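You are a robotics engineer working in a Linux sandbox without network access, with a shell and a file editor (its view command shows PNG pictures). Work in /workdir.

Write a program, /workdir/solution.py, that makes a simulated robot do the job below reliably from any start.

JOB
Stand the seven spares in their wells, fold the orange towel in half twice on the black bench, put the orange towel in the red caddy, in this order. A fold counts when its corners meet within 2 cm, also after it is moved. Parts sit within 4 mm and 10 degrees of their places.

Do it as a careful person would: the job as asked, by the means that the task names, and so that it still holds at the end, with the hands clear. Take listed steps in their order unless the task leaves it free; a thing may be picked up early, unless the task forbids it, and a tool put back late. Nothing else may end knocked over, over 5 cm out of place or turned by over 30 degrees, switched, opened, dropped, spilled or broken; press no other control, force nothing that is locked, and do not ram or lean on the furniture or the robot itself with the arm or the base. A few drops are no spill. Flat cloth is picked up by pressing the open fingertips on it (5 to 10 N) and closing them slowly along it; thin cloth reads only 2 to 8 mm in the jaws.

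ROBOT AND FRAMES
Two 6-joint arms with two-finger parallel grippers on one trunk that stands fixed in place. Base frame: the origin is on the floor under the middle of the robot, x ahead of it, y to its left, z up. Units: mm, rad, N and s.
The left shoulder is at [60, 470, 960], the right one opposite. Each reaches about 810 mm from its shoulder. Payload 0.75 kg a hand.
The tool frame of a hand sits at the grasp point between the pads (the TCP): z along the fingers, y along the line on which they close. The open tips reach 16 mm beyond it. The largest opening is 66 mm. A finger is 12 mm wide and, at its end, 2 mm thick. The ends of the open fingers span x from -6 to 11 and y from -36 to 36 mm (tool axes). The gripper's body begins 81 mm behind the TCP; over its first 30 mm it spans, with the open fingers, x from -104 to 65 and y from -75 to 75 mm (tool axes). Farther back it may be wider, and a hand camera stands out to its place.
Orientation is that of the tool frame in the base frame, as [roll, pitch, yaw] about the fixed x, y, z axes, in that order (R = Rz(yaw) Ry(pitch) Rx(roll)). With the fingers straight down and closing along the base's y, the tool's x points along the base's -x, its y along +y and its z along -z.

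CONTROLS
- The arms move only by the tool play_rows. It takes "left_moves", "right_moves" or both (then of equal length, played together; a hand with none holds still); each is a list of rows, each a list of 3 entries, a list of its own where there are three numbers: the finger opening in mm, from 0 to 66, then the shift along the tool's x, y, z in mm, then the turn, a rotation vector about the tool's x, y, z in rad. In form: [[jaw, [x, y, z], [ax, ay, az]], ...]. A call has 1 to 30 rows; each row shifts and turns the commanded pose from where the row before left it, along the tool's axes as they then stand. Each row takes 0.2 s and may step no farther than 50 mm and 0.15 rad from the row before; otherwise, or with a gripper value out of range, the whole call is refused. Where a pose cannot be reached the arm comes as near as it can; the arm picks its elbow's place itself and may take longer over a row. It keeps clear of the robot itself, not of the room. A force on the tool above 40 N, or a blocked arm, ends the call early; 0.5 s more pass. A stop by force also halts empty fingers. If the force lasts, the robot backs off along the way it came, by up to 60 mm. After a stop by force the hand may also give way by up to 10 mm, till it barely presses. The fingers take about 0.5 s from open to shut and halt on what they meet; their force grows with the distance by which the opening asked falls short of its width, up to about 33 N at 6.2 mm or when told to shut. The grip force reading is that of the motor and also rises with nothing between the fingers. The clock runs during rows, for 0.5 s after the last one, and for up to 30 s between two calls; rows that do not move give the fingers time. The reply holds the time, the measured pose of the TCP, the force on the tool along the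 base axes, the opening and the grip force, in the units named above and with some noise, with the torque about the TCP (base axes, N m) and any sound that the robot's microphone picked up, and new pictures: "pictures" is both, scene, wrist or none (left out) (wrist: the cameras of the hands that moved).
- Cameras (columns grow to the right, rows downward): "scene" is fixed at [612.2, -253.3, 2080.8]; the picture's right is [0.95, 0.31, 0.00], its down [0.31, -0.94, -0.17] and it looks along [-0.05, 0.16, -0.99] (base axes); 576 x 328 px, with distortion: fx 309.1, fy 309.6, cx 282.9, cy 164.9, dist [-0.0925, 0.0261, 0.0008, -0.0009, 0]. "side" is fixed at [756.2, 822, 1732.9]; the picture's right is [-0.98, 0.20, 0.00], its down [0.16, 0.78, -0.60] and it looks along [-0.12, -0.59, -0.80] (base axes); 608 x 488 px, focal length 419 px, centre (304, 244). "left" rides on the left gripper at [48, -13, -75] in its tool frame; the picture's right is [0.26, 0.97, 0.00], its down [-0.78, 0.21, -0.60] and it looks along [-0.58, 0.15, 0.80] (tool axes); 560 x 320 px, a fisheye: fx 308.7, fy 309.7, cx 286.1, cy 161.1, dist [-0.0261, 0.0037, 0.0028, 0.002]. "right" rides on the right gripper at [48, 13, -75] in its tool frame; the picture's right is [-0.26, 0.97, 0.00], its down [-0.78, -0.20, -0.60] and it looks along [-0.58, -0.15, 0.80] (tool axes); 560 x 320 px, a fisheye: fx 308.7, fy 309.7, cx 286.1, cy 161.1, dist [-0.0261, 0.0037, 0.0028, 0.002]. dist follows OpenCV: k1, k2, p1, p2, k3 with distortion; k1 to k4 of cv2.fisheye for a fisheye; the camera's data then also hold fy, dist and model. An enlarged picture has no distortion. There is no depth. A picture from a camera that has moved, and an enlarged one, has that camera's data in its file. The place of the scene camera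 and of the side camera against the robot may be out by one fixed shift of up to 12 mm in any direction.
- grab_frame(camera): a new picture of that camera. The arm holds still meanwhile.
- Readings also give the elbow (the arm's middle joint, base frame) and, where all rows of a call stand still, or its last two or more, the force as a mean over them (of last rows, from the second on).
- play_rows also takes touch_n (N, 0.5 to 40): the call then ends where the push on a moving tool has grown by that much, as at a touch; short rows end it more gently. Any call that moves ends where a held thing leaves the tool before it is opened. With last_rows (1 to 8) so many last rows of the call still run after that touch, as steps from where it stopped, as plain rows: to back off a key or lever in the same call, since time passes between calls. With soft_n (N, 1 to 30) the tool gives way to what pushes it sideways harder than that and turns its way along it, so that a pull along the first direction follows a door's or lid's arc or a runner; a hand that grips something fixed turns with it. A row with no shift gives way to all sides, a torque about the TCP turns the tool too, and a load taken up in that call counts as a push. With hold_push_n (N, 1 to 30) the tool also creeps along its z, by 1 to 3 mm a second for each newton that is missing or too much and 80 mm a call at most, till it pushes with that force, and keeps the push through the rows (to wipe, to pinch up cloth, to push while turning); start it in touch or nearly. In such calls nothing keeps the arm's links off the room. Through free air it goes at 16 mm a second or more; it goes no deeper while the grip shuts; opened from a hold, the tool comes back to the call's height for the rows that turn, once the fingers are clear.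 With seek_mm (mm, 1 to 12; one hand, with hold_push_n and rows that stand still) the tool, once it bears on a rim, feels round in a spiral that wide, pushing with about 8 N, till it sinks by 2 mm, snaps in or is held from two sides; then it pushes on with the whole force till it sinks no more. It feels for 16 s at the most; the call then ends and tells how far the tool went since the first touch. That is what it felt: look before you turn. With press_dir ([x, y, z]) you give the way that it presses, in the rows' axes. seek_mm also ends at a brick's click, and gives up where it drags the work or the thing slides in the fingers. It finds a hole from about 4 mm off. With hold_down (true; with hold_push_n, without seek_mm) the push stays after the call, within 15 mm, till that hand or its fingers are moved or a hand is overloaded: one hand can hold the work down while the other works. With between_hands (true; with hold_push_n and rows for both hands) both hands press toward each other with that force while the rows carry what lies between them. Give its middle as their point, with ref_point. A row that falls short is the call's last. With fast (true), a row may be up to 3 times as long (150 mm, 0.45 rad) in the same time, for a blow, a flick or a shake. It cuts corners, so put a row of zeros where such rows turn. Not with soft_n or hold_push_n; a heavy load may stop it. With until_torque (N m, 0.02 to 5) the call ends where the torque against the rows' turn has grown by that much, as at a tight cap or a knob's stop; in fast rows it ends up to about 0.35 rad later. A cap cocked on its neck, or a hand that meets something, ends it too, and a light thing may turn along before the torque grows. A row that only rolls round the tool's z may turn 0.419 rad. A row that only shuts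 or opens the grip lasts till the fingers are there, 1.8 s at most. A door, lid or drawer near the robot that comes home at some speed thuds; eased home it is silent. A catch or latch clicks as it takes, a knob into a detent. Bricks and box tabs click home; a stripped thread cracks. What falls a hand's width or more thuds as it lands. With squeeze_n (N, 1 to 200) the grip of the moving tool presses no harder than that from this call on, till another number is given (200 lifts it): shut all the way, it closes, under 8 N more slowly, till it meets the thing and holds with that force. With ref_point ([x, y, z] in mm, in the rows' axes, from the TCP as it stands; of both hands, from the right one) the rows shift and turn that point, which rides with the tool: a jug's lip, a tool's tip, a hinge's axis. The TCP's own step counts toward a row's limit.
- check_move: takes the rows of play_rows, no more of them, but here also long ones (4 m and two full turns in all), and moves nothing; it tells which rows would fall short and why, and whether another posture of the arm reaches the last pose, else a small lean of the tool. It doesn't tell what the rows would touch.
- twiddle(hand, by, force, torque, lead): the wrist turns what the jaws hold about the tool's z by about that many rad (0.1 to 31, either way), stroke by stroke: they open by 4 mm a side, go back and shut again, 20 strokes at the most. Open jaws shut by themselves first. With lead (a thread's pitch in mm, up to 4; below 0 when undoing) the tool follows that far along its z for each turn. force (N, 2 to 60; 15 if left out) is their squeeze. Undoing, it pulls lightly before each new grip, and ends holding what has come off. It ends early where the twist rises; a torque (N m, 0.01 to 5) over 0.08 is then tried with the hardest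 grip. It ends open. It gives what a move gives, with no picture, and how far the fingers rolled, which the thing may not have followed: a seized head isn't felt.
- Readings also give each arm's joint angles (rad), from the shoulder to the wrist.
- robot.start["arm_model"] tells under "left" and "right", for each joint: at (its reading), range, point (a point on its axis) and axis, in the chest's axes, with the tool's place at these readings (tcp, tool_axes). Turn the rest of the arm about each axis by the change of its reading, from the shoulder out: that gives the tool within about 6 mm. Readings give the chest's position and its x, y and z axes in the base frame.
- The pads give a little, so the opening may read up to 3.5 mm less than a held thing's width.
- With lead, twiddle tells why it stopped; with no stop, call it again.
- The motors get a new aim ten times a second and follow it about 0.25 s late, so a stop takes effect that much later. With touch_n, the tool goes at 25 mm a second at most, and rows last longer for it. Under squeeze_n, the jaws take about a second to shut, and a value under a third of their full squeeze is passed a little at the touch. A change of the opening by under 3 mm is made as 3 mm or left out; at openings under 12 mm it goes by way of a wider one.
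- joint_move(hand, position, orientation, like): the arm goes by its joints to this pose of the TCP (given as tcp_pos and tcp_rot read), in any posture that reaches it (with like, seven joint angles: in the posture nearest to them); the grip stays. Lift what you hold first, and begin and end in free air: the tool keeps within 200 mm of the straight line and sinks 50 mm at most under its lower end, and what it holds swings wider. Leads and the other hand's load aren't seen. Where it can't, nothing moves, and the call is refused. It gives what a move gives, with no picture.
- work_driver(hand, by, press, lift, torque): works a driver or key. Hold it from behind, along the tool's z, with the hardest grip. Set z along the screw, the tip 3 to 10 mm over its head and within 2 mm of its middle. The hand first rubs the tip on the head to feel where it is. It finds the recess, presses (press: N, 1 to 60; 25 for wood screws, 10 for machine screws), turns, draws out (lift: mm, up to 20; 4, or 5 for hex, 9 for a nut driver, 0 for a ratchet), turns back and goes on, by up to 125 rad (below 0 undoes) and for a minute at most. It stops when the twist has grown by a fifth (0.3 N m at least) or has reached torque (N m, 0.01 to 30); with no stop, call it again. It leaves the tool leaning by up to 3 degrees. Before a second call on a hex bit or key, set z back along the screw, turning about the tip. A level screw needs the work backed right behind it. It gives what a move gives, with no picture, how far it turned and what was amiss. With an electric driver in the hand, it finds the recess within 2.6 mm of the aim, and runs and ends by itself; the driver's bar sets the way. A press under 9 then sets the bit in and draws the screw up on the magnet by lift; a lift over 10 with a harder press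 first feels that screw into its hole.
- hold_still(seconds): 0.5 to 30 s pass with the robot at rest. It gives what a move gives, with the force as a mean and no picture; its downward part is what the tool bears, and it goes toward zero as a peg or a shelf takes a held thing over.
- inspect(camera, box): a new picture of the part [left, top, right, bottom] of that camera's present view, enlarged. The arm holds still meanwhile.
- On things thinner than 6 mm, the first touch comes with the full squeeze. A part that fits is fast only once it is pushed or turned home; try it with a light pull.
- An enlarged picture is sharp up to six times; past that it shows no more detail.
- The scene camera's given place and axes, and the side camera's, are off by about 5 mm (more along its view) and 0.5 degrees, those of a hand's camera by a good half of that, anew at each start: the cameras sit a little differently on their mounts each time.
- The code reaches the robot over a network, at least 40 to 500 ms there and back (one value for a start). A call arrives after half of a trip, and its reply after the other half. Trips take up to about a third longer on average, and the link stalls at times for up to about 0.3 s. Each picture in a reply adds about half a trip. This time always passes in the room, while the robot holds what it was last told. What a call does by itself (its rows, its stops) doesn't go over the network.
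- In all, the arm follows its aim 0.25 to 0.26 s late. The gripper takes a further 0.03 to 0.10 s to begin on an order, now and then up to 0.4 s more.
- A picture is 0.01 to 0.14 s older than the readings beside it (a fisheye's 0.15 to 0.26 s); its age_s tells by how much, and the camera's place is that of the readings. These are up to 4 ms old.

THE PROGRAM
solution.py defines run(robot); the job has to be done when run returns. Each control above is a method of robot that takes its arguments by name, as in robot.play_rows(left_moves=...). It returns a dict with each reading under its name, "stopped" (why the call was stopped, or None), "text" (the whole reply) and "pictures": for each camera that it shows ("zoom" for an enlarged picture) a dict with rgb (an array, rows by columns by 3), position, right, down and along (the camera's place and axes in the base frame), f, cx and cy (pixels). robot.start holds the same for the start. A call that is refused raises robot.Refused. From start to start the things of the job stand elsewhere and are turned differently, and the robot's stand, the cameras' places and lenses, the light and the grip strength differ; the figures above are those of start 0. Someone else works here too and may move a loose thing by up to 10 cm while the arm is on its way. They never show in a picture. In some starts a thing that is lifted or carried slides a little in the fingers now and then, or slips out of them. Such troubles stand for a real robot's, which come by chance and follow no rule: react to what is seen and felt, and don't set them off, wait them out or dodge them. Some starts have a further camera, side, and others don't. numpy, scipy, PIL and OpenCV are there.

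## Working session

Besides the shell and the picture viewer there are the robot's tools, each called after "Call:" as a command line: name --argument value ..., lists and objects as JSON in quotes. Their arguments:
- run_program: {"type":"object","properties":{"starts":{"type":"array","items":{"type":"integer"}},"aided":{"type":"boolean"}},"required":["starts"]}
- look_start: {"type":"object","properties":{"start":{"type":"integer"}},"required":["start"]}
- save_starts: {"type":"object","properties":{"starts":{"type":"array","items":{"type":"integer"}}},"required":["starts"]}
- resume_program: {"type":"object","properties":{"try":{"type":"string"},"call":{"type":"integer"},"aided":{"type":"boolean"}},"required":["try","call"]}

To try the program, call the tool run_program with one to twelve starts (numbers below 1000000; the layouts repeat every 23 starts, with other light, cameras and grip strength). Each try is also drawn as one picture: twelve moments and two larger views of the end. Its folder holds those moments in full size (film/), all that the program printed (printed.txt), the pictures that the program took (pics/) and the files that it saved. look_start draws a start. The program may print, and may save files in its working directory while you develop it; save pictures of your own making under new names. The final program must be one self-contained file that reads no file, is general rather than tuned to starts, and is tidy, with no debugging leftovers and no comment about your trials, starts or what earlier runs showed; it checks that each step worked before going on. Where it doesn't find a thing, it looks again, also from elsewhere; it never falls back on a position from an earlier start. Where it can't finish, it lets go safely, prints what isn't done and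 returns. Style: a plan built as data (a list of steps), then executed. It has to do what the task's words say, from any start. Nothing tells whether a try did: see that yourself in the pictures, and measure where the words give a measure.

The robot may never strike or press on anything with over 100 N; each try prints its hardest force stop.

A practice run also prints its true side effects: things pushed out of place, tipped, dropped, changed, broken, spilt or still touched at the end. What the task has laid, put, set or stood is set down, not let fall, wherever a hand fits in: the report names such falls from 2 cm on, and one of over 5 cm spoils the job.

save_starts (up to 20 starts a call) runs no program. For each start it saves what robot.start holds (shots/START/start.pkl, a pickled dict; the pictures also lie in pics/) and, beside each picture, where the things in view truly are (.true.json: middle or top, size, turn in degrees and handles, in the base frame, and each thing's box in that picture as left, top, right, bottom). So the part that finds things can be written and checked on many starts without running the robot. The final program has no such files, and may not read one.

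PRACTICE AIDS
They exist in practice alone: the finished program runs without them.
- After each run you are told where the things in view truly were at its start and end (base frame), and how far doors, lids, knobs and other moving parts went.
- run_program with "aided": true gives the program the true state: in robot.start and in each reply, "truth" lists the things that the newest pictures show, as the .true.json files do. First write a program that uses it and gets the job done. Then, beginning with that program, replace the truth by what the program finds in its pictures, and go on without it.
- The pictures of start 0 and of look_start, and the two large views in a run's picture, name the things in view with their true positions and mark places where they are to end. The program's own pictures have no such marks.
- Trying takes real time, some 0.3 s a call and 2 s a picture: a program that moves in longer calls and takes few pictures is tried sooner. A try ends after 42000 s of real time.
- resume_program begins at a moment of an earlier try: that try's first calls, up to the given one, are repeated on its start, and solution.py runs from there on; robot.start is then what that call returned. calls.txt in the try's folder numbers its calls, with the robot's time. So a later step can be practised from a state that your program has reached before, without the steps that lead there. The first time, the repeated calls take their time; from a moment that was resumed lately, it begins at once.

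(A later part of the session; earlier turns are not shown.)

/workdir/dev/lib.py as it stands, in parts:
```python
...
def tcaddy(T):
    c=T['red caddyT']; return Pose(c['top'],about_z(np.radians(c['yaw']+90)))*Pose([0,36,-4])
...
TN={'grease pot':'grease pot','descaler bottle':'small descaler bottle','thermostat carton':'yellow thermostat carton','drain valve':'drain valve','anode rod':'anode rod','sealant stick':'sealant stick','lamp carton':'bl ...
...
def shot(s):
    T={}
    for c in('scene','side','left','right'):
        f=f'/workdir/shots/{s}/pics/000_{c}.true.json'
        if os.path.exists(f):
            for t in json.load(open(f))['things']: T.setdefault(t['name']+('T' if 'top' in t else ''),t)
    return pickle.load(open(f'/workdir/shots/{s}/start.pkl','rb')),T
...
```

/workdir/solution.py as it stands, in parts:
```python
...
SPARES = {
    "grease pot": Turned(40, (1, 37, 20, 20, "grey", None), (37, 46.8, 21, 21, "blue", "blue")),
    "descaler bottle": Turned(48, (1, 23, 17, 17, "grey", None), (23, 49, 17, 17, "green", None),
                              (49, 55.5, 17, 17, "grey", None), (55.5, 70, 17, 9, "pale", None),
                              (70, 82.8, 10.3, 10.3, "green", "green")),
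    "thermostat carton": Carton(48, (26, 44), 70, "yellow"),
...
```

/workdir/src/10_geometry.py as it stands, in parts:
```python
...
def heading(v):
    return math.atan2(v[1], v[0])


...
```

```bash
cd /workdir && cat src/85_handling.py dev/x_base.py dev/x7.py dev/x_towel.py dev/x8.py dev/lib.py dev/ed.py dev/show.py
```

```text
# ---------------------------------------------------------------- planning grasps

FINGER_GAP = 8.0
STAND_FRONT, STAND_BELOW = 115.0, 128.0  # the robot's stand: its front ahead of the shoulders, its top below them


def obstacles(work, but=None):
    """Points on the caddy and on the spares."""
    rack = [(x, y, RACK_TOP) for x in np.arange(-165, 166, 7.5) for y in np.arange(RACK_EDGE, CADDY_HALF[1], 7.5)]
    corners = np.column_stack([CORNER_SIGNS * CADDY_HALF, np.full(4, CADDY_RIM)])
    rim = [line_edge(corners[i - 1], corners[i], 6)[0] for i in range(4)]
    things = [pose(SPARES[name].spots[0]) for name, pose in work.spares.items() if name != but]
    return np.concatenate([work.caddy(np.concatenate([rack, *rim]))] + things)


def clearance(work, arm, tool, boxes, points):
    """How far a hand at this pose stays from the points, the bench and the robot's stand."""
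    corners = tool(box_corners(boxes))
    stand = np.maximum(corners[:, 0] - arm.link.shoulder[0] - STAND_FRONT,
                       corners[:, 2] - arm.link.shoulder[2] + STAND_BELOW)
    near = np.all((points > corners.min(axis=0) - 25) & (points < corners.max(axis=0) + 25), axis=1)
    return min(box_gap(boxes, tool.inverse()(points[near])), stand.min(), corners[:, 2].min() - work.bench + 3)


def jaw_for(shape, grasp):
    across = 2 * shape.radius if shape.round else 2 * np.abs(grasp.R[:2, 1]) @ shape.half
    return min(OPEN, across + 2 * FINGER_GAP)


def awkwardness(work, arm, tool, boxes, points):
    """The cost of working at this pose; infinite where the arm can't take it or the hand doesn't fit."""
    ease, spin = arm.ease(tool, arm.raised(tool, 90)), arm.polar(tool)[5]
    if ease < 0 or abs(spin) > 2.4:
        return np.inf
    room = clearance(work, arm, tool, boxes, points)
    return np.inf if room < 1 else 10 * max(0.12 - ease, 0) + 0.2 * spin ** 2 + 8 / min(room, 20)


def twins(shape, pose, free_spin):
    """The poses in which a spare counts as standing at this one."""
    count = 18 if shape.round or free_spin else 4 if shape.half[0] == shape.half[1] else 2
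    return [pose * Pose(R=about_z(2 * math.pi * i / count)) for i in range(count)]


def plan_hop(work, arm, name, goals):
    """The easiest way for an arm to take a spare to one of these poses: its cost and the hand's two poses."""
    shape, points = SPARES[name], obstacles(work, name)
    starts = twins(shape, work.spares[name], False)
    best = (np.inf, None, None)
    for pitch, side in itertools.product(np.radians([0, 10, 20, 30, 40, 50, 60]), range(len(set(shape.half)))):
        cost, tools = 3 * pitch ** 2 + pitch, []
        if cost >= best[0]:
            break
        grasp = Pose(UP * shape.grip_height, hand_axes(side * math.pi / 2, level(side * math.pi / 2) * pitch))
        boxes = hand_boxes(jaw_for(shape, grasp))
        for poses in (starts, goals):
            costs = [awkwardness(work, arm, pose * grasp, boxes, points) for pose in poses]
            cost += min(costs)
            tools.append(poses[int(np.argmin(costs))] * grasp)
        if cost < best[0]:
            best = (cost, *tools)
    return best


# ---------------------------------------------------------------- handling the spares

def nearest_twin(shape, pose, like):
    """Of the poses in which the spare looks the same, the one turned most like another."""
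    if shape.round:
        local = pose.R.T @ like.R
        return pose * Pose(R=about_z(math.atan2(local[1, 0] - local[0, 1], local[0, 0] + local[1, 1])))
    return max(twins(shape, pose, False), key=lambda twin: np.trace(twin.R.T @ like.R))


def travel(work, arm, tool, name=None):
    """Takes the hand, with the spare that it may hold, over everything in its way to a pose."""
    rig, points, boxes = work.rig, obstacles(work, name), hand_boxes(arm.jaw)
    rig.park(*[other for other in work.arms if other is not arm])
    if name:
        load = work.held(SPARES[name].spots[0])
        boxes = np.concatenate([boxes, [[load.min(axis=0), load.max(axis=0)]]])
    start = arm.goal
    for height in np.arange(min(start.p[2], tool.p[2]), work.bench + 330, 10):
        ends = [arm.raised(end, max(height - end.p[2], 0)) for end in (start, tool)]
        polars = np.linspace(arm.polar(ends[0]), arm.polar(ends[1]), 30)
        if all(clearance(work, arm, arm.from_polar(polar), boxes, points) > 20 for polar in polars):
            break
    if ends[0].p[2] > start.p[2] + 3:
        rig.line(arm, ends[0], 180.0, rest=0)
    sinks = ends[1].p[2] > tool.p[2] + 3
    rig.swing(arm, ends[1] if sinks else tool, rest=0 if sinks else 1)
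    if sinks:
        rig.line(arm, tool, 150.0)


def check_hold(work, arm, name, view):
    """Finds how the spare sits in the fingers."""
    tool, shape = arm.pose, SPARES[name]
    anchor = tool * work.held
    freedom = carried(anchor.p - tool.p) @ in_axes(tool.R) @ np.diag([2.0, 1.5, 1.0, 0.015, 0.03, 0.02])
    fit = fit_spare(view, name, anchor, freedom)
    note("hold", name, fit.score, fit.share, fit.strain, (tool.inverse() * fit.pose).minus(work.held) * [1, 1, 1, 57, 57, 57])
    tag(what="held", name=name, fit=(fit.pose.p, fit.pose.R))
    work.held = tool.inverse() * fit.pose
    return fit


def pick_up(work, arm, name, tool):
    """Takes a spare with the hand at about this pose; returns whether it is held."""
    rig, shape = work.rig, SPARES[name]
    grasp = work.spares[name].inverse() * tool
    arm.jaw = jaw_for(shape, grasp)
    top = work.spares[name](shape.spots[0])[:, 2].max()
    travel(work, arm, arm.raised(tool, top + 40 - tool.p[2]))
    fit = fit_spare(rig.look(arm), name, work.spares[name], loose(5, 5, 1.5, 0.01, 0.06))
    tag(what="hover", name=name, fit=(fit.pose.p, fit.pose.R))
    note("hover", name, fit.score, fit.share, fit.strain, fit.pose.minus(work.spares[name]) * [1, 1, 1, 57, 57, 57])
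    work.spares[name] = fit.pose
    tool = fit.pose * grasp
    rig.follow({arm: arm.swing_to(arm.raised(tool, top + 22 - tool.p[2]), tool)}, 70.0)
    rig.settle({arm: tool}, 2.0, 2)
    note("at", arm.pose.minus(tool) * [1, 1, 1, 57, 57, 57])
    rig.grip([arm], 0.0, squeeze_n=20 if shape.round else 12)
    note("shut", arm.width, rig.reply[arm.name + "_grasp_force"], arm.pose.minus(tool) * [1, 1, 1, 57, 57, 57])
    work.held = arm.pose.inverse() * fit.pose
    work.held.p[1] -= work.held(grasp.p)[1]
    rig.line(arm, arm.raised(tool, 28), 80.0)
    check_hold(work, arm, name, rig.look(arm))
    return True


def let_go(work, arm, name):
    """Opens the fingers round a spare that stands, and lifts them clear of it."""
    rig, shape = work.rig, SPARES[name]
    work.spares[name] = arm.pose * work.held
    rig.grip([arm], jaw_for(shape, work.held.inverse()), 2)
    top = work.spares[name](shape.spots[0])[:, 2].max()
    rig.line(arm, arm.raised(arm.pose, top + 40 - arm.pose.p[2]), 80.0)
    fit = fit_spare(rig.look(arm), name, work.spares[name], loose(3, 3, 2, 0.03, 0.06))
    tag(what="left", name=name, fit=(fit.pose.p, fit.pose.R))
    note("left", name, fit.score, fit.share, fit.strain, fit.pose.minus(work.spares[name]) * [1, 1, 1, 57, 57, 57])
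    work.spares[name] = fit.pose


def set_down(work, arm, name, place):
    rig = work.rig
    tool = place * work.held.inverse()
    travel(work, arm, arm.raised(tool, 30), name)
    rig.line(arm, tool.shifted(-3 * UP), 40.0)
    note("down", (arm.pose * work.held).minus(place) * [1, 1, 1, 57, 57, 57], arm.force)
    let_go(work, arm, name)


def insert(work, arm, name, place):
    rig, shape = work.rig, SPARES[name]
    depth = RACK_TOP - CADDY_FLOOR
    travel(work, arm, (place * work.held.inverse()).shifted(UP * (depth + 10)), name)
    view = rig.look(arm)
    check_hold(work, arm, name, view)
    fit = Fit(view, caddy_edges, work.caddy, work.survey.freedom(view, work.caddy.p, work.caddy_key, loose(1, 1, 0.5)))
    tag(caddy=(fit.pose.p, fit.pose.R))
    note("well", fit.score, fit.share, fit.strain, fit.pose(well_mouth(name)) - work.caddy(well_mouth(name)))
    place = nearest_twin(shape, fit.pose * Pose(at_height(well_mouth(name), CADDY_FLOOR)), arm.pose * work.held)
    tool = place * work.held.inverse()

    def error():
        return (arm.pose * work.held).minus(place)

    note("above", error() * [1, 1, 1, 57, 57, 57])
    for height in (depth + 6, depth + 3):
        foot = arm.goal * work.held
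        rig.line(arm, foot.nudged(-error()).shifted(UP * height) * work.held.inverse(), 30.0)
        note("above", error() * [1, 1, 1, 57, 57, 57], arm.force)
    rig.line(arm, arm.goal.shifted(-at_height(0.5 * error(), error()[2] - depth + 7)), 20.0)
    note("try", error() * [1, 1, 1, 57, 57, 57], arm.force)
    if error()[2] > depth - 3.5:
        rig.play({arm: [None] * 3}, hold_push_n=5, seek_mm=4, press_dir=(-arm.pose.R[2]).tolist())
        note("seek", error() * [1, 1, 1, 57, 57, 57], arm.force, rig.reply["text"][:200])
    rig.line(arm, arm.goal.shifted(-UP * (error()[2] + 2)), 30.0)
    note("in", error() * [1, 1, 1, 57, 57, 57], arm.force)
    let_go(work, arm, name)


import pickle, time, os
LOG=[]
class Rec:
    def __init__(s,robot):
        s.r=robot; s.start=robot.start; s.last=robot.start; s.Refused=robot.Refused
        LOG.append(('start',{},s.strip(robot.start)))
    def strip(s,d):
        o=dict(d); o['pictures']={c:{k:(cv2.imencode('.png',v[...,::-1])[1] if k=='rgb' else v) for k,v in p.items()} for c,p in (d.get('pictures') or {}).items()}
        return o
    def __getattr__(s,n):
        f=getattr(s.r,n)
        def g(**k):
            t=time.time(); d=f(**k); o=s.strip(d); o['wall']=time.time()-t; LOG.append((n,k,o))
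            if 'left_tcp_pos' in d: s.last=d
            return d
        return g
def save(): pickle.dump(LOG,open('log.pkl','wb'))
def tag(**k): LOG[-1][2].update(k)
def rpose(d,h): return Pose(d[h+'_tcp_pos'],Rotation.from_euler('xyz',d[h+'_tcp_rot']).as_matrix())
def xtool(yaw,tilt=0,side=0):
    return about_z(yaw)@turn([side,0,0])@turn([0,-tilt,0])@np.diag([-1.,1,-1])
def xrows(a,b,jaw,step=40,astep=0.12):
    w=turn_of(a.R.T@b.R)
    n=int(max(1,np.ceil(length(b.p-a.p)/step),np.ceil(length(w)/astep)))
    out=[];R=a.R
    for i in range(n):
        out.append([float(jaw),(R.T@(b.p-a.p)/n).tolist(),(w/n).tolist()]); R=R@turn(w/n)
    return out
class X:
    def __init__(s,r,h): s.r=r; s.h=h; s.c=rpose(r.last,h); s.jaw=66
    def go(s,T,still=2,step=40,**k):
        rows=xrows(s.c,T,s.jaw,step)+[[s.jaw,[0,0,0],[0,0,0]]]*still
        while len(rows)>30: s.r.play_rows(**{s.h+'_moves':rows[:30]}); rows=rows[30:]
        d=s.r.play_rows(**{s.h+'_moves':rows},**k); s.c=T; tag(cmd=(s.h,T.p,T.R)); return d
    def jm(s,T):
        d=s.r.joint_move(hand=s.h,position=T.p.tolist(),orientation=Rotation.from_matrix(T.R).as_euler('xyz').tolist()); s.c=T; tag(cmd=(s.h,T.p,T.R)); return d
def xzoom(r,cam,view,P,rad):
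    px=view.pixels(np.array(P,float)); h=rad*view.focal[0]/length(np.array(P)-view.pose.p)
    b=[px[0]-h,px[1]-h,px[0]+h,px[1]+h]
    b=[int(round(np.clip(v,0,m))) for v,m in zip(b,list(view.size)*2)]
    try: return r.inspect(camera=cam,box=b)
    except r.Refused as e: print('refused',b,e)
def truths(d): return {t['name']+('T' if 'top' in t else ''):t for t in d.get('truth',[])}
def fmt(a):
    if isinstance(a,Pose): return fmt(a.p)+fmt(np.degrees(Rotation.from_matrix(a.R).as_euler('xyz')))
    if isinstance(a,(float,np.floating)): return '%.2f'%a
    if isinstance(a,np.ndarray): return np.array2string(a,precision=1,suppress_small=True,max_line_width=200).replace('\n','')
    if isinstance(a,(list,tuple)): return '('+' '.join(fmt(x) for x in a)+')'
    return str(a)
def note(*a):
    n=sum(1 for x in LOG if x[0] not in('start','check_move'))
    NOTES.append('[%d] '%n+' '.join(fmt(x) for x in a))
NOTES=[]
def save():
    pickle.dump(LOG,open('log.pkl','wb')); open('notes.txt','w').write('\n'.join(NOTES)+'\n')
TN={'grease pot':'grease pot','descaler bottle':'small descaler bottle','thermostat carton':'yellow thermostat carton','drain valve':'drain valve','anode rod':'anode rod','sealant stick':'sealant stick','lamp carton':'blue lamp carton'}
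def tspare(T,n):
    t=T[TN[n]]; return Pose(t['centre'][:2]+[t['foot_top_z'][0]],about_z(np.radians(t['yaw']+90)))
_wp=Rig.with_pose
def _wp2(self,view,arm):
    v=_wp(self,view,arm); tag(vpose=(v.pose.p,v.pose.R),arm=arm and arm.name,tool=arm and (arm.pose.p,arm.pose.R),width=arm and arm.width,bench=self.survey.bench if 'bench' in self.survey.blocks else None); return v
Rig.with_pose=_wp2
import types,io
class _P(pickle.Pickler):
    def persistent_id(s,o):
        if isinstance(o,Rec): return 'ROBOT'
        if isinstance(o,(type,types.FunctionType)) and globals().get(o.__name__) is o: return o.__name__
def ncalls(): return BASE[0]+sum(1 for x in LOG if x[0] not in('start','check_move'))
BASE=[0]
def checkpoint(w,label=''):
    n=ncalls()
    with open(f'ck{n}.pkl','wb') as f: _P(f).dump(w)
    note('CHECKPOINT',n,label)
def restore(r,run,n):
    class U(pickle.Unpickler):
        def persistent_load(s,i): return r if i=='ROBOT' else globals()[i]
    w=U(open(f'/workdir/runs/{run}/ck{n}.pkl','rb')).load(); BASE[0]=n; return w
def note(*a): NOTES.append('[%d] '%ncalls()+' '.join(fmt(x) for x in a))
def run(robot):
    r=Rec(robot)
    try:
        w=Workplace(r); S=w.survey; rig=w.rig; L,R=w.arms; T=truths(robot.start)
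        find_caddy(w); 
        rig.look(); T.update(truths(LOG[-1][2]))
        w.spares={n:Pose(at_height(tspare(T,n).p,w.bench),tspare(T,n).R) for n in SPARES}
        for y in(-50,200,450):
            for x in(330,600): rig.zoom(np.array([x,y,w.bench]),margin=165); tag(what='tile')
        calibrate(w,R,6); rig.park(R); calibrate(w,L,6); rig.park(L); note(w.caddy,tspare(T,'anode rod').p)
        for n in SPARES: w.spares[n].p[2]=w.bench
        checkpoint(w)
        c=np.array(T['orange towel']['corners']); near=c[np.argsort(c[:,0])[:2]]; near=near[np.argsort(near[:,1])]; x0=np.interp(0,near[:,1],near[:,0])
        for i,n in enumerate(SPARES):
            sh=SPARES[n]; spot=Pose([x0+40,0,w.bench+4])
            for arm,goals,put in((L,twins(sh,spot,True),set_down),(R,twins(sh,w.caddy*Pose(at_height(well_mouth(n),4)),False),insert)):
                t=time.process_time(); cost,a,b=plan_hop(w,arm,n,goals); note('PLAN',n,arm.name,cost,arm.polar(a)[3:]*57,arm.polar(b)[3:]*57,time.process_time()-t)
                place=b*a.inverse()*w.spares[n]
                pick_up(w,arm,n,a); put(w,arm,n,place)
                t=truths(LOG[-1][2]).get(TN[n]); note('TRUE',t and (t['centre'],t['tilt'],t['foot_top_z']))
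        rig.park(R); checkpoint(w)
    finally: save()
def xreach(arm,p,closing,extra=0.06):
    out=arm.outward(p); b=heading(out); f=b+wrap(closing+math.pi/2-b,math.pi)
    return xreachf(arm,p,f,extra)
def xreachf(arm,p,f,extra=0.06,pitch_only=True):
    out=arm.outward(p); d=level(f) if pitch_only else out
    for t in np.arange(0,1.4,.005):
        T=Pose(p,hand_axes(f,d*t))
        if arm.ease(T)>extra: return T
    raise Unfinished('reach %s'%p)
def xtowel(w,label='',side=True):
    r=w.rig.robot
    w.rig.zoom(np.array(w.tw['centre']),margin=getattr(w,'mg',230)); t=truths(LOG[-1][2]).get('orange towel') or w.tw; w.tw=t; tag(what='show')
    if side: xzoom(r,'side',w.rig.lenses['side'],t['centre'],getattr(w,'mg',230)*.8); tag(what='show'); t=w.tw=truths(LOG[-1][2]).get('orange towel') or t
    c=np.array(t['own_corners']); note(label,(c-[0,0,w.bench]).astype(int).tolist(),'top',t['top_z']-w.bench,{k:v for k,v in t.items() if k not in('own_corners','corners','name','centre','top_z','box')}); return c
def close_up(w,p,rad=70): xzoom(w.rig.robot,'side',w.rig.lenses['side'],p,rad); tag(what='show')
def st(w,arm,label): note(label,arm.name,arm.pose.p-[0,0,w.bench],'goal',arm.goal.p-[0,0,w.bench],'F',arm.force,'w',arm.width,w.rig.reply['stopped'] or '')
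def tipz(T,jaw): return T([[x,y*(jaw/2+1),16.5] for x in(-5,5) for y in(-1,1)])[:,2].min()
def ontip(T,z,jaw=0):
    tip=T([0,0,15]); T=T.shifted(at_height(T.p-tip,0)); return T.shifted(UP*(z-tipz(T,jaw)))
def xpinch(w,goals,jaw=40,push=7,show=True):
    rig=w.rig; arms=list(goals)
    for a in arms: a.jaw=jaw
    rig.follow({a:a.swing_to(a.raised(T,150)) for a,T in goals.items()})
    rig.follow({a:a.line_to(T.shifted(UP*25)) for a,T in goals.items()})
    rig.follow({a:a.line_to(T.shifted(UP*3)) for a,T in goals.items()},50,touching=True)
    rig.play({a:[None]*8 for a in arms},hold_push_n=push,squeeze_n=200)
    for a in arms: st(w,a,'press')
    jaws=list(np.linspace(jaw,0,10))+[0,0]
    for _ in range(6):
        js=[j for j in jaws if j<max(a.width for a in arms)]
        if not rig.play({a:[None]*len(js) for a in arms},js,hold_push_n=push): break
    for a in arms: st(w,a,'closed')
def fix011(w):
    for a in w.arms:
        a.sag=np.array([0.011,0.075,0.0105]); a.doubt=np.diag([0,0,0,0,0,0,0.002,0.005,0.001])**2; a.forget_aim()
    w.tw={'centre':[422,80,749]}
def xlay(w,A,F,hang,B,d,lead=40,show=True):
    """lift from A (dict of points), lay so that pinch ends at B moving along d"""
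    rig=w.rig; z0=w.bench+20
    def T(a,p,h): return xreachf(a,at_height(p,z0+h),F[a])
    rig.follow({a:a.line_to(T(a,A[a],30)) for a in A},60)
    rig.follow({a:a.line_to(T(a,A[a],hang+10)) for a in A},100)
    for a in A: st(w,a,'up')
    S={a:B[a]-d*(hang+lead) for a in A}
    rig.follow({a:a.line_to(T(a,S[a],hang)) for a in A},100)
    if show: xtowel(w,'hang')
    rig.follow({a:a.line_to(T(a,(S[a]+B[a])/2,hang/2)) for a in A},80)
    if show: xtowel(w,'half')
    rig.follow({a:a.line_to(T(a,B[a],6)) for a in A},80,touching=True)
    for a in A: st(w,a,'end')
    if show: close_up(w,list(A)[0].pose.p,110)
    rig.grip(list(A),45); rig.follow({a:a.line_to(a.goal.shifted(UP*130+d*20)) for a in A},100); rig.park(*A)
def H(tip,f,pitch=0,roll=0,off=0):
    """tip = point at tool (0,off,16.5); roll>0 swings tips to the left of facing"""
    R=turn(level(f)*roll)@hand_axes(f,level(f)*pitch)
    return Pose(np.array(tip,float)-R@[0,off,16.5]+UP*5*abs(math.sin(pitch)),R)
def via(*P):
    def p(s):
        i=min(int(s*(len(P)-1)),len(P)-2); return P[i].toward(P[i+1],s*(len(P)-1)-i)
    return p
def least_pitch(arm,fn):
    for t in np.arange(0,1.0,.03):
        P=fn(t)
        if arm.ease(*P)>0.05: note('pitch',arm.name,t*57); return P
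    raise Unfinished('reach %s %s'%(arm.name,[(round(arm.ease(p),2),arm.link.inverse(p).round(2).tolist()) for p in fn(0.1) if arm.ease(p)<.05]))
def go(w,P,idx,speed=90,**k): return w.rig.follow({a:via(a.goal,*[P[a][i] for i in idx]) for a in P},speed,**k)
def xfold1(w,inset=45,jaw=36):
    rig=w.rig; L,R=w.arms; b=w.bench
    c=xtowel(w,'start',False); tag(what=None)
    u=unit(at_height(c[1]+c[2]-c[0]-c[3],0)); v=np.cross(UP,u)
    A={L:(c[2]+c[3])/2-v*inset,R:(c[0]+c[1])/2+v*inset}; half=length(A[L]-A[R])/2
    U,V=w.caddy.R[:,0],w.caddy.R[:,1]; m=w.caddy([-15,395,0]); m=m+V*max(10-m[1],0); P={}
    for a,sg in((L,1),(R,-1)):
        f0,f1=heading(-sg*v),heading(-sg*V); B=m+V*sg*(half+2)
        def fn(t):
            ro=-sg*next((x for x in np.arange(.6,0,-.05) if a.ease(H(B+U*25+UP*25,f1,t,-sg*x))>.06),0); w.ro=ro
            return [H(at_height(A[a],b+4),f0,t),H(at_height(A[a],b+35),f0,t),H(at_height(A[a],b+170)+v*sg*3,f0,t),
                H(B-U*175+UP*155,f1,t),H(B-U*90+UP*70,f1,t,ro/2),H(B-U*22+UP*14,f1,t,ro),H(B+UP*8,f1,t,ro),H(B+U*25+UP*25,f1,t,ro),H(B+U*25+UP*150,f1,t)]
        P[a]=least_pitch(a,fn); note('pitch roll',w.ro)
    xpinch(w,{a:P[a][0] for a in P},jaw,show=False)
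    go(w,P,[1],60); go(w,P,[2]); go(w,P,[3]); go(w,P,[4,5,6],touching=True); rig.grip([L,R],20); go(w,P,[7,8]); rig.park(L,R)
    w.tw['centre']=m-U*60; c=xtowel(w,'fold1'); checkpoint(w); return c
def xscoop(w,a,e,d,f,depth=27,jaw=60,ro=.8,push=2,speed=20):
    """e edge point, d direction into cloth, f facing"""
    rig=w.rig; sg=np.sign(np.cross(level(f),d)[2]); a.jaw=jaw
    S=lambda s,z,off=jaw/2+1: H(e+d*s+UP*z,f,0,sg*ro,-sg*off)
    rig.swing(a,S(-15,150)); rig.line(a,S(-15,14)); rig.line(a,S(-15,4),40)
    dn=lambda:(-a.aim.R[2]).tolist()
    rig.play({a:[None]*6},hold_push_n=push,press_dir=dn()); st(w,a,'down'); note(a.pose([0,-sg*(jaw/2+1),16.5])-e)
    err=S(depth,0).p-a.pose.p; err[2]=0
    rig.line(a,a.goal.shifted(err),speed,touching=True,pictures='wrist',hold_push_n=push,press_dir=dn()); tag(what='show'); st(w,a,'in'); note(a.pose([0,-sg*(jaw/2+1),16.5])-e)
    g=a.goal; js=np.linspace(jaw,0,9)[1:]; end=H(e+d*(depth+8)+UP*12,f,0,sg*.75,-sg*3)
    rig.play({a:[a.command(g.toward(end,min(1,(jaw-j)/(jaw-6)))) for j in js]+[None]*2},list(js)+[0,0],squeeze_n=200,pictures='wrist'); tag(what='show'); st(w,a,'shut')
def xfold2(w,inset=50,far=20,lean=0.0,high=False):
    rig=w.rig; L,R=w.arms; b=w.bench; c=np.array(w.tw['own_corners'])
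    v=unit(at_height(c[2]+c[3]-c[0]-c[1],0)); u=np.cross(v,UP); f=heading(u); w.v=v
    e=at_height((c[2]+c[3])/2+u*inset,b); xscoop(w,L,e,-v,f,30,66,.9,2,60)
    end=at_height((c[0]+c[1])/2+u*inset,b); drag=max(350-w.caddy.inverse()(end)[1],far-end[1])
    rig.line(L,H(e-v*15+UP*20,f,0,-.7),50)
    if high:
        n=end+v*drag; P=[H(e-v*40+UP*200,f,0,-.3),H(n+v*90+UP*385,f,0,-.3),H(n+v*60+UP*350,f,0,-.3),H(n+v*290+UP*120,f,0,0)]; note('pitch ease',L.ease(*P)); go(w,{L:P},[0,1]); close_up(w,n+UP*200,220); go(w,{L:P},[2,3])
    else: rig.line(L,H(e+v*(drag-27)+UP*20,f,0,-.7),100)
    w.tw['centre']=end+v*(drag+150); c=xtowel(w,'dragged',False)
    end=at_height((c[0]+c[1])/2+u*inset,b)
    ro=next((x for x in np.arange(lean,0,-.05) if L.ease(H(end-v*5+UP*25,f,0,x))>0.03),0)
    P=[H(end+v*290+UP*100,f,0,-.3*(not high)),H(end+v*200+UP*175,f),H(end+v*110+UP*100,f,0,ro/2),H(end+v*45+UP*40,f,0,ro),H(end+v*31+UP*20,f,0,ro)]; note('pitch ease',ro,L.ease(*P))
    go(w,{L:P},[0,1,2]); go(w,{L:P},[3,4],60,touching=True); close_up(w,end+v*50,100); st(w,L,'end')
    rig.play({L:[L.command(L.goal.shifted(UP*18*math.sin(ro)))]*3},[36]*3); rig.line(L,H(end-v*25+UP*36,f,0,ro/2),40); rig.line(L,H(end+UP*140,f)); rig.park(L)
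    w.tw['centre']=end+v*100; w.mg=130; xtowel(w,'fold2'); checkpoint(w)
def xrub(w,a,p,by,f,push=4):
    rig=w.rig; a.jaw=0; P=least_pitch(a,lambda t:[H(p+UP*z,f,t) for z in(120,30,12)])
    rig.swing(a,P[0]); go(w,{a:P},[1,2],80); dn=lambda:(-a.aim.R[2]).tolist()
    rig.play({a:[None]*6},hold_push_n=push,press_dir=dn()); st(w,a,'rub')
    rig.line(a,a.goal.shifted(by),20,touching=True,hold_push_n=push,press_dir=dn()); st(w,a,'rubbed')
    rig.line(a,a.goal.shifted(UP*30),40); rig.line(a,P[0]); rig.park(a)

def xstow(w):
    rig=w.rig; L,R=w.arms; b=w.bench; c=np.array(w.tw['own_corners']); U,V=w.caddy.R[:,0],w.caddy.R[:,1]; v=w.v; u=np.cross(v,UP); f=heading(u)
    e=at_height(c.mean(0)+u*50,b); e=e+v*(np.min((c-e)@v)); xscoop(w,R,e,v,f,32,66,.9,2,60)
    rig.line(R,H(e+v*40+UP*30,f,0,.6),50); rig.line(R,H(e+v*110+UP*150,f,0,.1),80); rig.line(R,H(e+v*110+UP*215,f,0,.1),80);  close_up(w,R.pose.p-UP*90,130)
    F=heading(V); end=w.caddy([25,-36-10,4])
    rig.follow({R:R.swing_to(H(e+v*40+UP*310,f,0,.2),H(w.caddy([-100,0,310]),F,0,0),H(end-U*135+UP*200,F,0,0))},120); close_up(w,R.pose.p-UP*90,160)
    ro=next(x for x in np.arange(.75,0,-.03) if R.ease(H(end+UP*14,F,0,x))>0.03)
    P=[H(end-U*150+UP*155,F,0,0),H(end-U*100+UP*95,F,0,ro/2),H(end-U*30+UP*35,F,0,ro),H(end+UP*14,F,0,ro)]; note('pitch ease',ro,R.ease(*P))
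    go(w,{R:P},[0,1],70);close_up(w,end-U*50,130); go(w,{R:P},[2,3],70,touching=True); close_up(w,end-U*50,130); st(w,R,'end')
    rig.play({R:[R.command(R.goal.shifted(UP*5))]*3},[44]*3); close_up(w,end-U*50,130); rig.line(R,H(end+U*50+UP*30,F,0,ro/3),50); rig.line(R,H(end+U*50+UP*130,F)); rig.park(R)
    w.tw['centre']=end-U*60; c=xtowel(w,'stowed'); note(w.caddy.inverse()(c))
exec(open('/workdir/dev/x_towel.py').read())
def run(robot):
    r=Rec(robot)
    try:
        w=restore(r,'024_start1',316); rig=w.rig; L,R=w.arms; U,V=w.caddy.R[:,0],w.caddy.R[:,1]; b=w.bench
        r.hold_still(seconds=30); c=xtowel(w,'waited',False)
        xrub(w,L,at_height(c[2]+U*22+V*45,b+18),-V*16,heading(-V),2); c=xtowel(w,'rubbed')
        e=at_height(c[3]+U*10,b); P=least_pitch(L,lambda t:[H(e+V*s+UP*z,heading(-V),t) for s,z in((-25,120),(-25,9),(5,9))])
        rig.swing(L,P[0]); go(w,{L:P},[1],80); go(w,{L:P},[2],20,touching=True); st(w,L,'pushed'); close_up(w,e,60); go(w,{L:P},[1,0],60); rig.park(L); c=xtowel(w,'pushed')
    finally: save()
import glob,pickle,json,sys,os
sys.path.insert(0,'/workdir/dev')
for _f in sorted(glob.glob('/workdir/src/*.py')): exec(compile(open(_f).read(),_f,'exec'))
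from mont import mont
np.set_printoptions(precision=2,suppress=True,linewidth=170)
def dec(p):
    p=dict(p)
    if p['rgb'].ndim<3: p['rgb']=cv2.imdecode(p['rgb'],1)[...,::-1]
    return p
def rundir(run,s=None): return glob.glob(f'/workdir/runs/{int(run):03d}_'+('*' if s is None else f'start{s}'))[0]
def load(run,s=None): return pickle.load(open(rundir(run,s)+'/log.pkl','rb'))
def wr(n,rgb): cv2.imwrite('/workdir/view/'+n,np.ascontiguousarray(rgb[...,::-1]) if rgb.ndim==3 else rgb)
def rpose(d,h): return Pose(d[h+'_tcp_pos'],Rotation.from_euler('xyz',d[h+'_tcp_rot']).as_matrix())
def truths(L):
    T={}
    for n,k,o in L[:6]:
        for t in o.get('truth',[]): T.setdefault(t['name']+('T' if 'top' in t else ''),t)
    return T
def tcaddy(T):
    c=T['red caddyT']; return Pose(c['top'],about_z(np.radians(c['yaw']+90)))*Pose([0,36,-4])
def draw(v,P,col=(0,255,0),im=None,sc=1):
    if im is None: im=cv2.resize(v.rgb[...,::-1],None,fx=sc,fy=sc,interpolation=cv2.INTER_CUBIC)
    for p in v.pixels(P):
        q=np.round((p+.5)*sc-.5).astype(int)
        if 0<=q[0]<im.shape[1] and 0<=q[1]<im.shape[0]: im[q[1]:q[1]+1+(sc<2),q[0]:q[0]+1+(sc<2)]=col
    return im
def note(*a): print(*a)
TN={'grease pot':'grease pot','descaler bottle':'small descaler bottle','thermostat carton':'yellow thermostat carton','drain valve':'drain valve','anode rod':'anode rod','sealant stick':'sealant stick','lamp carton':'blue lamp carton'}
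def tspare(T,n):
    t=T[TN[n]]; return Pose(t['centre'][:2]+[t['foot_top_z'][0]],about_z(np.radians(t['yaw']+90)))
def lview(o):
    v=View(dec(list(o['pictures'].values())[0])); v.pose=Pose(*o['vpose']); v.source=(o['arm'] or 'scene',None,None)
    if o['arm']: v.hidden=finger_shade(v,Pose(*o['tool']).inverse()*v.pose,o['width'],2.5)
    return v
def shot(s):
    T={}
    for c in('scene','side','left','right'):
        f=f'/workdir/shots/{s}/pics/000_{c}.true.json'
        if os.path.exists(f):
            for t in json.load(open(f))['things']: T.setdefault(t['name']+('T' if 'top' in t else ''),t)
    return pickle.load(open(f'/workdir/shots/{s}/start.pkl','rb')),T
D26=[23,25,26,28,30,31,33,35,36,38]
def otruth(o): return {t['name']+('T' if 'top' in t else ''):t for t in o.get('truth',[])}
def gauge(L):
    """true frame -> program's frame, by the caddy"""
    C=[o for n,k,o in L if 'caddy' in o][0]['caddy']; T=truths(L); t=tcaddy(T); return Pose(C[0]-t.p)
def sub(f,a,b):
    f=find(f); s=open(f).read(); assert s.count(a)==1,(f,a[:80],s.count(a)); open(f,'w').write(s.replace(a,b))
def find(f):
    import glob
    return f if '/' in f else glob.glob('/workdir/src/'+f+'*')[0]
def swap(f,name,new):
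    """replace top-level def/class, or 'Class.method'"""
    import ast
    f=find(f); s=open(f).read(); body=ast.parse(s).body
    for part in name.split('.'):
        node=[n for n in body if getattr(n,'name',None)==part][0]; body=node.body
    L=s.split('\n'); a=min([node.lineno]+[d.lineno for d in node.decorator_list])-1; b=node.end_lineno
    if not new:
        while b<len(L)-1 and not L[b].strip(): b+=1
    open(f,'w').write('\n'.join(L[:a]+(new.rstrip('\n').lstrip('\n').split('\n') if new else [])+L[b:]))
from lib import *
run,s=sys.argv[1],sys.argv[2]; a=int(sys.argv[3]) if len(sys.argv)>3 else 0; b=int(sys.argv[4]) if len(sys.argv)>4 else 9999
mode=sys.argv[5] if len(sys.argv)>5 else 'show'
L=load(run,s); ims=[];lab=[]; n=-1
for nm,k,o in L:
    n+=nm!='check_move'
    if a<=n<=b and (mode!='show' or o.get('what')=='show'):
        for c,p in o['pictures'].items():
            cam=k.get('camera',c)
            if mode not in('show','all') and cam not in mode: continue
            im=dec(p)['rgb'][...,::-1]; f=min(400/im.shape[1],270/im.shape[0]); ims.append(cv2.resize(im,None,fx=f,fy=f,interpolation=cv2.INTER_AREA)); lab.append(f'{n} {cam}')
print(len(ims),'wall',sum(o.get('wall',0) for _,_,o in L))
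mont(ims[:24],4,'/workdir/view/a.png',labels=lab)
```

View /workdir/start0/pics/000_side.png

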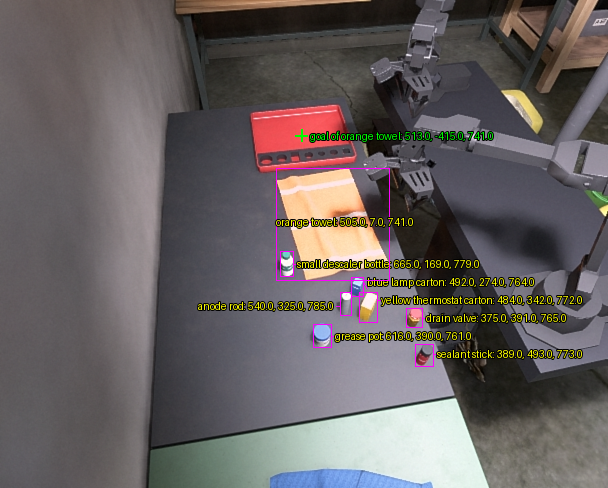

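```bash
cd /workdir && ls runs shots && cat runs/011_start1/notes.txt | sed 's/  */ /g' | cut -c1-150 | head -75; ls runs/011_start1; cat dev/dry.py dev/mont.py
```

```text
runs:
002_start1
004_start21
005_start0
006_start1
006_start19
006_start3
006_start4
006_start6
007_start4
008_start16
008_start21
008_start4
009_start21
010_start11
010_start22
011_start1
012_start1
013_start1
014_start1
015_start1
016_start1
017_start1
018_start1
019_start1
020_start1
021_start1
022_start1
023_start1
024_start1
025_start1
026_start23
026_start25
026_start26
026_start28
026_start30
026_start31
026_start33
026_start35
026_start36
026_start38

shots:
0
1
10
11
12
13
14
15
16
17
18
19
2
20
21
22
23
24
25
26
27
28
29
3
30
31
32
33
34
35
36
37
38
39
4
5
6
7
8
9
[12] caddy right 0.66 0.95 0.58 True
[14] caddy right 0.70 0.64 0.77 True
[16] caddy right 0.74 0.37 1.27 True
[18] caddy right 0.72 0.90 0.79 True
[20] caddy right 0.74 0.71 0.95 True
[22] caddy right 0.80 0.42 0.46 True
[22] caddy right 0.67 0.95 0.50 True
[22] caddy right 0.68 0.65 1.20 True
[22] caddy right 0.75 0.37 0.47 True
[22] caddy right 0.72 0.90 0.56 True
[22] caddy right 0.74 0.71 0.90 True
[22] caddy right 0.80 0.42 0.46 True
[26] caddy left 0.67 0.85 0.71 True
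[28] caddy left 0.69 1.00 0.76 True
[30] caddy left 0.62 1.00 1.57 True
[32] caddy left 0.67 0.93 1.35 True
[34] caddy left 0.65 0.79 0.61 True
[36] caddy left 0.67 0.82 1.16 True
[36] caddy left 0.67 0.85 0.56 True
[36] caddy left 0.68 1.00 1.80 True
[36] caddy left 0.62 1.00 1.39 True
[36] caddy left 0.67 0.93 1.09 True
[36] caddy left 0.65 0.79 0.61 True
[36] caddy left 0.66 0.82 1.13 True
[37] [ 525.9 -331.8 746. ][0. 0. 4.6] [431. 416. 744.]
[37] CHECKPOINT 37 
[37] PLAN grease pot left 0.80 [ 0. -0. 0.5] [ 0. -0. -1.4] 0.03
[39] hover grease pot 0.64 1.00 1.12 [ 3.3 -4.2 -0.4 0. 0.1 -0. ]
[41] at [ 0.7 -0.3 0.5 0.1 -0.2 0.1]
[42] shut 39.60 19.00 [-1.1 -0. -2.1 0.2 0.4 0.1]
[44] hold grease pot 0.63 0.62 0.94 [ 0.2 -0.8 -0.7 -0.1 -0.2 0. ]
[46] down [ 4.5 -1.2 -0.1 -0. -1.2 -0.1] [ 0.7 -0.9 0.5]
[49] left grease pot 0.64 1.00 1.02 [ 0.8 -0.3 -1.7 0.5 0.7 0. ]
[49] TRUE ((351.00 1.00 773.00) 0 (749.00 797.00))
[49] PLAN grease pot right 4.91 [ 0.5 -20.5 1.9] [ -6.5 -18.8 -18.9] 0.07
[52] hover grease pot 0.56 0.56 0.51 [ 1.7 1.5 -0.2 -0.1 0.1 -0. ]
[55] at [ 0.4 -2.5 -2.7 -0.4 0.2 -0.2]
[56] shut 39.80 18.90 [-1.8 -1.2 -3.1 -0.5 0.3 -0. ]
[58] hold grease pot 0.28 0.61 1.15 [ 1.7 -0.4 -0.6 -0.2 1.6 0.2]
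[62] hold grease pot 0.36 0.61 1.12 [ 0.2 0.4 -1. -0.1 -0.2 0.1]
[62] well 0.45 0.18 0.23 [-0. 0.1 0.1]
[62] above [ 3.8 4.6 41.1 1.3 -0.7 -0. ]
[63] above [-3.1 -2.2 21.5 -0.2 0.8 0.1] [-3.7 -2.2 0. ]
[64] above [ 3.2 0.8 27.2 0.2 -0.6 -0.1] [-1.9 -1.2 0.7]
[65] try [ 1.3 0.7 14.5 0.2 -0.4 -0.1] [2.3 0. 0.8]
[66] in [ 1.7 1.1 3.9 0.2 -0.5 0.1] [-5.9 -4.1 5.1]
[69] left grease pot 0.59 0.67 1.69 [-1.4 -0.5 -3.2 0.3 0.1 0. ]
[69] TRUE ((656.00 -205.00 772.00) 0 (748.00 796.00))
[69] PLAN descaler bottle left 0.80 [ 0. -0. 4.3] [ 0. -0. -1.4] 0.04
[72] hover descaler bottle 0.52 1.00 1.40 [ 4.7 -3.1 -0.9 -0.1 -0.3 -0. ]
[74] at [ 1.2 -0.1 0.3 0.1 -0.5 -0.1]
[75] shut 32.20 18.60 [ 0.5 0.2 -0.4 0. -0.2 -0.4]
[77] hold descaler bottle 0.53 0.67 0.82 [-0.3 -0.5 0.7 0.1 -0.3 -0. ]
[79] down [ 5.1 -1. -0.5 -0.2 -1. 0.1] [ 0.2 -1. 0.8]
[82] left descaler bottle 0.59 1.00 0.84 [-0.1 -0. -1.5 0. 0.7 -0. ]
[82] TRUE ((351.00 2.00 791.00) 0 (749.00 833.00))
[82] PLAN descaler bottle right 1.48 [ -0.1 -10. 2. ] [-0.1 -9.9 -0.6] 0.06
[85] hover descaler bottle 0.50 0.61 1.06 [ 0.3 -0.1 1.6 -0. 0.1 -0. ]
[88] at [-0.2 -0.2 -1.5 0. -0.1 -0.3]
[89] shut 31.90 18.70 [-2. -1.5 -3.7 -0.5 0.4 -0. ]
[91] hold descaler bottle 0.49 0.70 0.75 [ 0.9 -0.1 0.1 -0.4 0.6 0.1]
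[95] hold descaler bottle 0.55 0.70 0.33 [ 0. 0. 0.3 -0.1 0.2 0. ]
[95] well 0.37 0.24 0.39 [ 0.3 0.3 -0. ]
[95] above [ 5.5 3.4 40.4 1.3 -0.6 -0. ]
[96] above [-1.3 1.4 26.4 -0. 0.4 0.3] [ 1.2 -0.3 -0.1]
[97] above [-1.5 1. 20.9 0.1 0.2 0.3] [2.6 1.1 0. ]
[98] try [-1.1 -0.7 15.2 -0.1 0.3 0.1] [-2.8 -1.6 0.5]
[99] in [ 1.5 0.6 -0.5 -0. 0.1 -0. ] [-0.7 -0.2 0.5]
[102] left descaler bottle 0.57 0.82 0.41 [-0.5 -0.5 0.6 -0.2 -0.3 0. ]
[102] TRUE ((604.00 -209.00 790.00) 0 (748.00 832.00))
[102] PLAN thermostat carton left 0.81 [ 0. -0. 7.] [ 0. -0. 8.5] 0.03
[105] hover thermostat carton 0.58 1.00 2.23 [ 5.4 -2.9 -2.5 0.2 -0.4 0.3]
[107] at [ 0.8 -0.7 0.7 0. -0.2 0.1]
[108] shut 25.20 9.70 [-0.6 -0.2 -0.2 0.1 0.1 -0.2]
[110] hold thermostat carton 0.64 0.52 0.96 [ 0. -0.5 -0.4 -0.4 -0.4 -0.2]
calls.txt
ck269.pkl
ck37.pkl
film
film.png
log.pkl
notes.txt
pics
printed.txt
solution.py
"""kinematic dry run of solution.py from a logged state: dry.py RUN START"""
import sys,os,runpy,copy
from lib import *
LG=load(sys.argv[1],sys.argv[2]); os.makedirs('/tmp/dry',exist_ok=True); os.chdir('/tmp/dry')
class Rb:
    class Refused(Exception): pass
    def __init__(s):
        src=LG[:2] if len(sys.argv)>3 else LG
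        s.start=dict([o for n,k,o in src if 'left_tcp_pos' in o][-1]); s.pic=[o for n,k,o in src if n=='inspect'][-1]; s.d=dict(s.start); s.start['pictures']={}; s.d['pictures']={}
    def play_rows(s,**k):
        for h in('left','right'):
            T=rpose(s.d,h)
            for j,d,w in k.get(h+'_moves',[]):
                assert length(d)<=50 and length(w)<=.15,(d,w)
                T=T*Pose(d,turn(w)); s.d[h+'_width']=max(j,4)
            s.d[h+'_tcp_pos']=T.p; s.d[h+'_tcp_rot']=Rotation.from_matrix(T.R).as_euler('xyz')
        s.d['stopped']=None; return dict(s.d)
    def inspect(s,**k): o=dict(s.pic); o['pictures']={c:dec(p) for c,p in o['pictures'].items()}; return o
runpy.run_path('/workdir/solution.py')['run'](Rb()); print(os.popen('grep pitch notes.txt').read())
import sys,cv2,numpy as np
def mont(files,cols,out,scale=1.0,labels=None):
    ims=[cv2.imread(f) if isinstance(f,str) else f for f in files]
    h=max(i.shape[0] for i in ims); w=max(i.shape[1] for i in ims)
    rows=(len(ims)+cols-1)//cols
    M=np.zeros((rows*h,cols*w,3),np.uint8)
    for k,i in enumerate(ims):
        r,c=divmod(k,cols); M[r*h:r*h+i.shape[0],c*w:c*w+i.shape[1]]=i
        lab=labels[k] if labels else ('/'.join(files[k].split('/')[-3:]) if isinstance(files[k],str) else str(k))
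        cv2.putText(M,lab,(c*w+3,r*h+14),0,0.45,(0,255,255),1)
    if scale!=1: M=cv2.resize(M,None,fx=scale,fy=scale,interpolation=cv2.INTER_AREA if scale<1 else cv2.INTER_CUBIC)
    cv2.imwrite(out,M)
if __name__=='__main__':
    mont(sys.argv[4:],int(sys.argv[2]),sys.argv[1],float(sys.argv[3]))
```

```bash
cd /workdir/dev && cat > t20.py <<'E'
from lib import *
for s in range(23):
    st,T=shot(s)
    try: c=tcaddy(T)
    except KeyError: print(s,list(T)); continue
    tw=T['orange towel']
    print(s,'caddy',c.p.round(),round(np.degrees(heading(c.R[:,0]))),'towel',np.round(tw['centre'][:2]),' '.join('%s(%d,%d,%d)'%(n[:3],*T[TN[n]]['centre'][:2],T[TN[n]]['yaw']) if not SPARES[n].round else '%s(%d,%d)'%(n[:3],*T[TN[n]]['centre'][:2]) for n in SPARES if TN[n] in T))
st,T=shot(0)
for k,v in T.items(): print(k,{a:b for a,b in v.items() if a!='box'})
print(st['arm_model']['left']['range'])
E
python3 t20.py
```

```text
0 caddy [ 514. -379.  737.] -2 towel [505.   7.] gre(616,390) des(665,169) the(484,342,51) dra(375,391) ano(540,325) sea(389,493) lam(492,274,52)
1 caddy [ 527. -327.  744.] 5 towel [422.  80.] gre(610,338) des(305,315) the(424,337,-13) dra(415,518) ano(431,416) sea(583,497) lam(466,515,95)
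2 caddy [ 385. -378.  732.] -1 towel [402.  13.] gre(599,458) des(332,476) the(517,263,150) dra(503,512) ano(437,322) sea(354,343) lam(219,276,-91)
3 caddy [ 446. -358.  738.] -2 towel [459.  49.] gre(379,482) des(553,282) the(680,249,-58) dra(676,334) ano(475,347) sea(421,428) lam(394,297,23)
4 caddy [ 458. -336.  737.] 1 towel [449.  48.] gre(420,323) des(289,490) the(391,439,123) dra(294,571) ano(275,391) sea(702,420) lam(572,433,19)
5 caddy [ 375. -379.  738.] -4 towel [436.  16.] gre(325,302) des(519,427) the(279,387,71) dra(569,349) ano(440,438) sea(526,491) lam(648,123,-68)
6 caddy [ 428. -369.  744.] -4 towel [418.   7.] gre(499,285) des(423,320) the(712,207,-84) dra(442,455) ano(312,341) sea(575,544) lam(388,443,57)
7 caddy [ 429. -362.  744.] -2 towel [449.  17.] gre(394,276) des(441,398) the(599,276,-148) dra(595,352) ano(381,449) sea(328,491) lam(569,403,153)
8 caddy [ 523. -311.  746.] 6 towel [477.  72.] gre(456,415) des(613,549) the(549,533,-169) dra(350,371) ano(294,417) sea(642,442) lam(357,454,-64)
9 caddy [ 490. -370.  740.] 2 towel [492.  20.] gre(574,405) des(339,331) the(498,363,14) dra(471,285) ano(372,419) sea(398,491) lam(565,492,84)
10 caddy [ 531. -318.  746.] 6 towel [454.  78.] gre(331,346) des(394,554) the(540,447,-114) dra(315,418) ano(503,359) sea(426,327) lam(445,471,170)
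11 caddy [ 526. -359.  744.] 2 towel [526.  26.] gre(567,523) des(474,415) the(655,282,-20) dra(536,438) ano(433,334) sea(549,342) lam(484,287,25)
12 caddy [ 395. -410.  736.] -6 towel [395.  -3.] gre(695,418) des(304,258) the(543,450,-68) dra(341,362) ano(501,248) sea(453,283) lam(443,368,-78)
13 caddy [ 512. -313.  731.] 5 towel [499.  82.] gre(488,455) des(412,583) the(469,321,-99) dra(610,460) ano(392,468) sea(548,486) lam(270,334,144)
14 caddy [ 526. -313.  746.] 7 towel [422. 102.] gre(398,328) des(536,499) the(472,599,177) dra(461,368) ano(294,340) sea(619,225) lam(447,537,163)
15 caddy [ 486. -317.  741.] 4 towel [490.  69.] gre(598,592) des(645,363) the(462,528,11) dra(309,415) ano(327,488) sea(443,342) lam(379,413,105)
16 caddy [ 453. -435.  745.] -4 towel [482. -49.] gre(526,411) des(477,337) the(586,277,13) dra(336,286) ano(386,355) sea(493,263) lam(386,251,-53)
17 caddy [ 462. -343.  740.] 1 towel [441.  38.] gre(552,302) des(655,334) the(291,328,167) dra(283,494) ano(440,411) sea(350,363) lam(420,305,10)
18 caddy [ 410. -371.  731.] -4 towel [461.  39.] gre(275,309) des(410,282) the(614,379,113) dra(499,349) ano(373,412) sea(589,477) lam(559,413,-156)
19 caddy [ 444. -418.  747.] -5 towel [453.   7.] gre(622,350) des(346,362) the(491,305,-144) dra(408,294) ano(404,416) sea(730,275) lam(509,367,-144)
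20 caddy [ 385. -369.  741.] -2 towel [405.  42.] gre(466,427) des(300,301) the(675,263,85) dra(367,259) ano(346,382) sea(263,476) lam(653,347,88)
21 caddy [ 161. -979.  741.] -48 towel [ 447. -698.] gre(740,-719) des(846,-398) the(714,-605,-38) dra(633,-463) ano(544,-411) sea(799,-594) lam(548,-491,73)
22 caddy [ 519. -385.  746.] 1 towel [464.   3.] gre(652,312) des(694,390) the(451,408,-94) dra(582,460) ano(539,402) sea(496,313) lam(417,506,-98)
grease pot {'name': 'grease pot', 'centre': [616.0, 390.0, 761.0], 'size': [42.0, 42.0, 48.0], 'yaw': 169.0, 'tilt': 0, 'foot_top_z': [737.0, 785.0]}
small descaler bottle {'name': 'small descaler bottle', 'centre': [665.0, 169.0, 779.0], 'size': [34.0, 34.0, 84.0], 'yaw': -12.0, 'tilt': 0, 'foot_top_z': [737.0, 821.0]}
yellow thermostat carton {'name': 'yellow thermostat carton', 'centre': [484.0, 342.0, 772.0], 'size': [44.0, 26.0, 70.0], 'yaw': 51.0, 'tilt': 0, 'foot_top_z': [737.0, 807.0]}
drain valve {'name': 'drain valve', 'centre': [375.0, 391.0, 765.0], 'size': [28.0, 32.0, 56.0], 'yaw': 23.0, 'tilt': 0, 'foot_top_z': [737.0, 793.0]}
anode rod {'name': 'anode rod', 'centre': [540.0, 325.0, 785.0], 'size': [22.0, 22.0, 97.0], 'yaw': -77.0, 'tilt': 0, 'foot_top_z': [737.0, 834.0]}
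sealant stick {'name': 'sealant stick', 'centre': [389.0, 493.0, 773.0], 'size': [26.0, 26.0, 72.0], 'yaw': 89.0, 'tilt': 0, 'foot_top_z': [737.0, 809.0]}
blue lamp carton {'name': 'blue lamp carton', 'centre': [492.0, 274.0, 764.0], 'size': [22.0, 22.0, 55.0], 'yaw': 52.0, 'tilt': 0, 'foot_top_z': [737.0, 792.0]}
orange towel {'name': 'orange towel', 'centre': [505.0, 7.0, 741.0], 'corners': [[385.0, -198.0, 740.0], [638.0, -187.0, 742.0], [619.0, 211.0, 740.0], [375.0, 200.0, 740.0]], 'top_z': 754.0, 'own_corners': [[385.0, -198.0, 740.0], [638.0, -187.0, 742.0], [619.0, 211.0, 740.0], [375.0, 200.0, 740.0]], 'lies_open': 0.97}
black benchT {'name': 'black bench', 'top': [664.0, -25.0, 737.0], 'size': [1180.0, 680.0], 'yaw': -92.0}
red caddyT {'name': 'red caddy', 'top': [513.0, -415.0, 741.0], 'size': [218.0, 330.0], 'yaw': -92.0}
[[-3.05433, 3.05433], [-1.81514, 1.22173], [0.0, 0.0], [0.03491, 3.10669], [-3.05433, 3.05433], [-1.8326, 2.19911], [-3.05433, 3.05433]]
```

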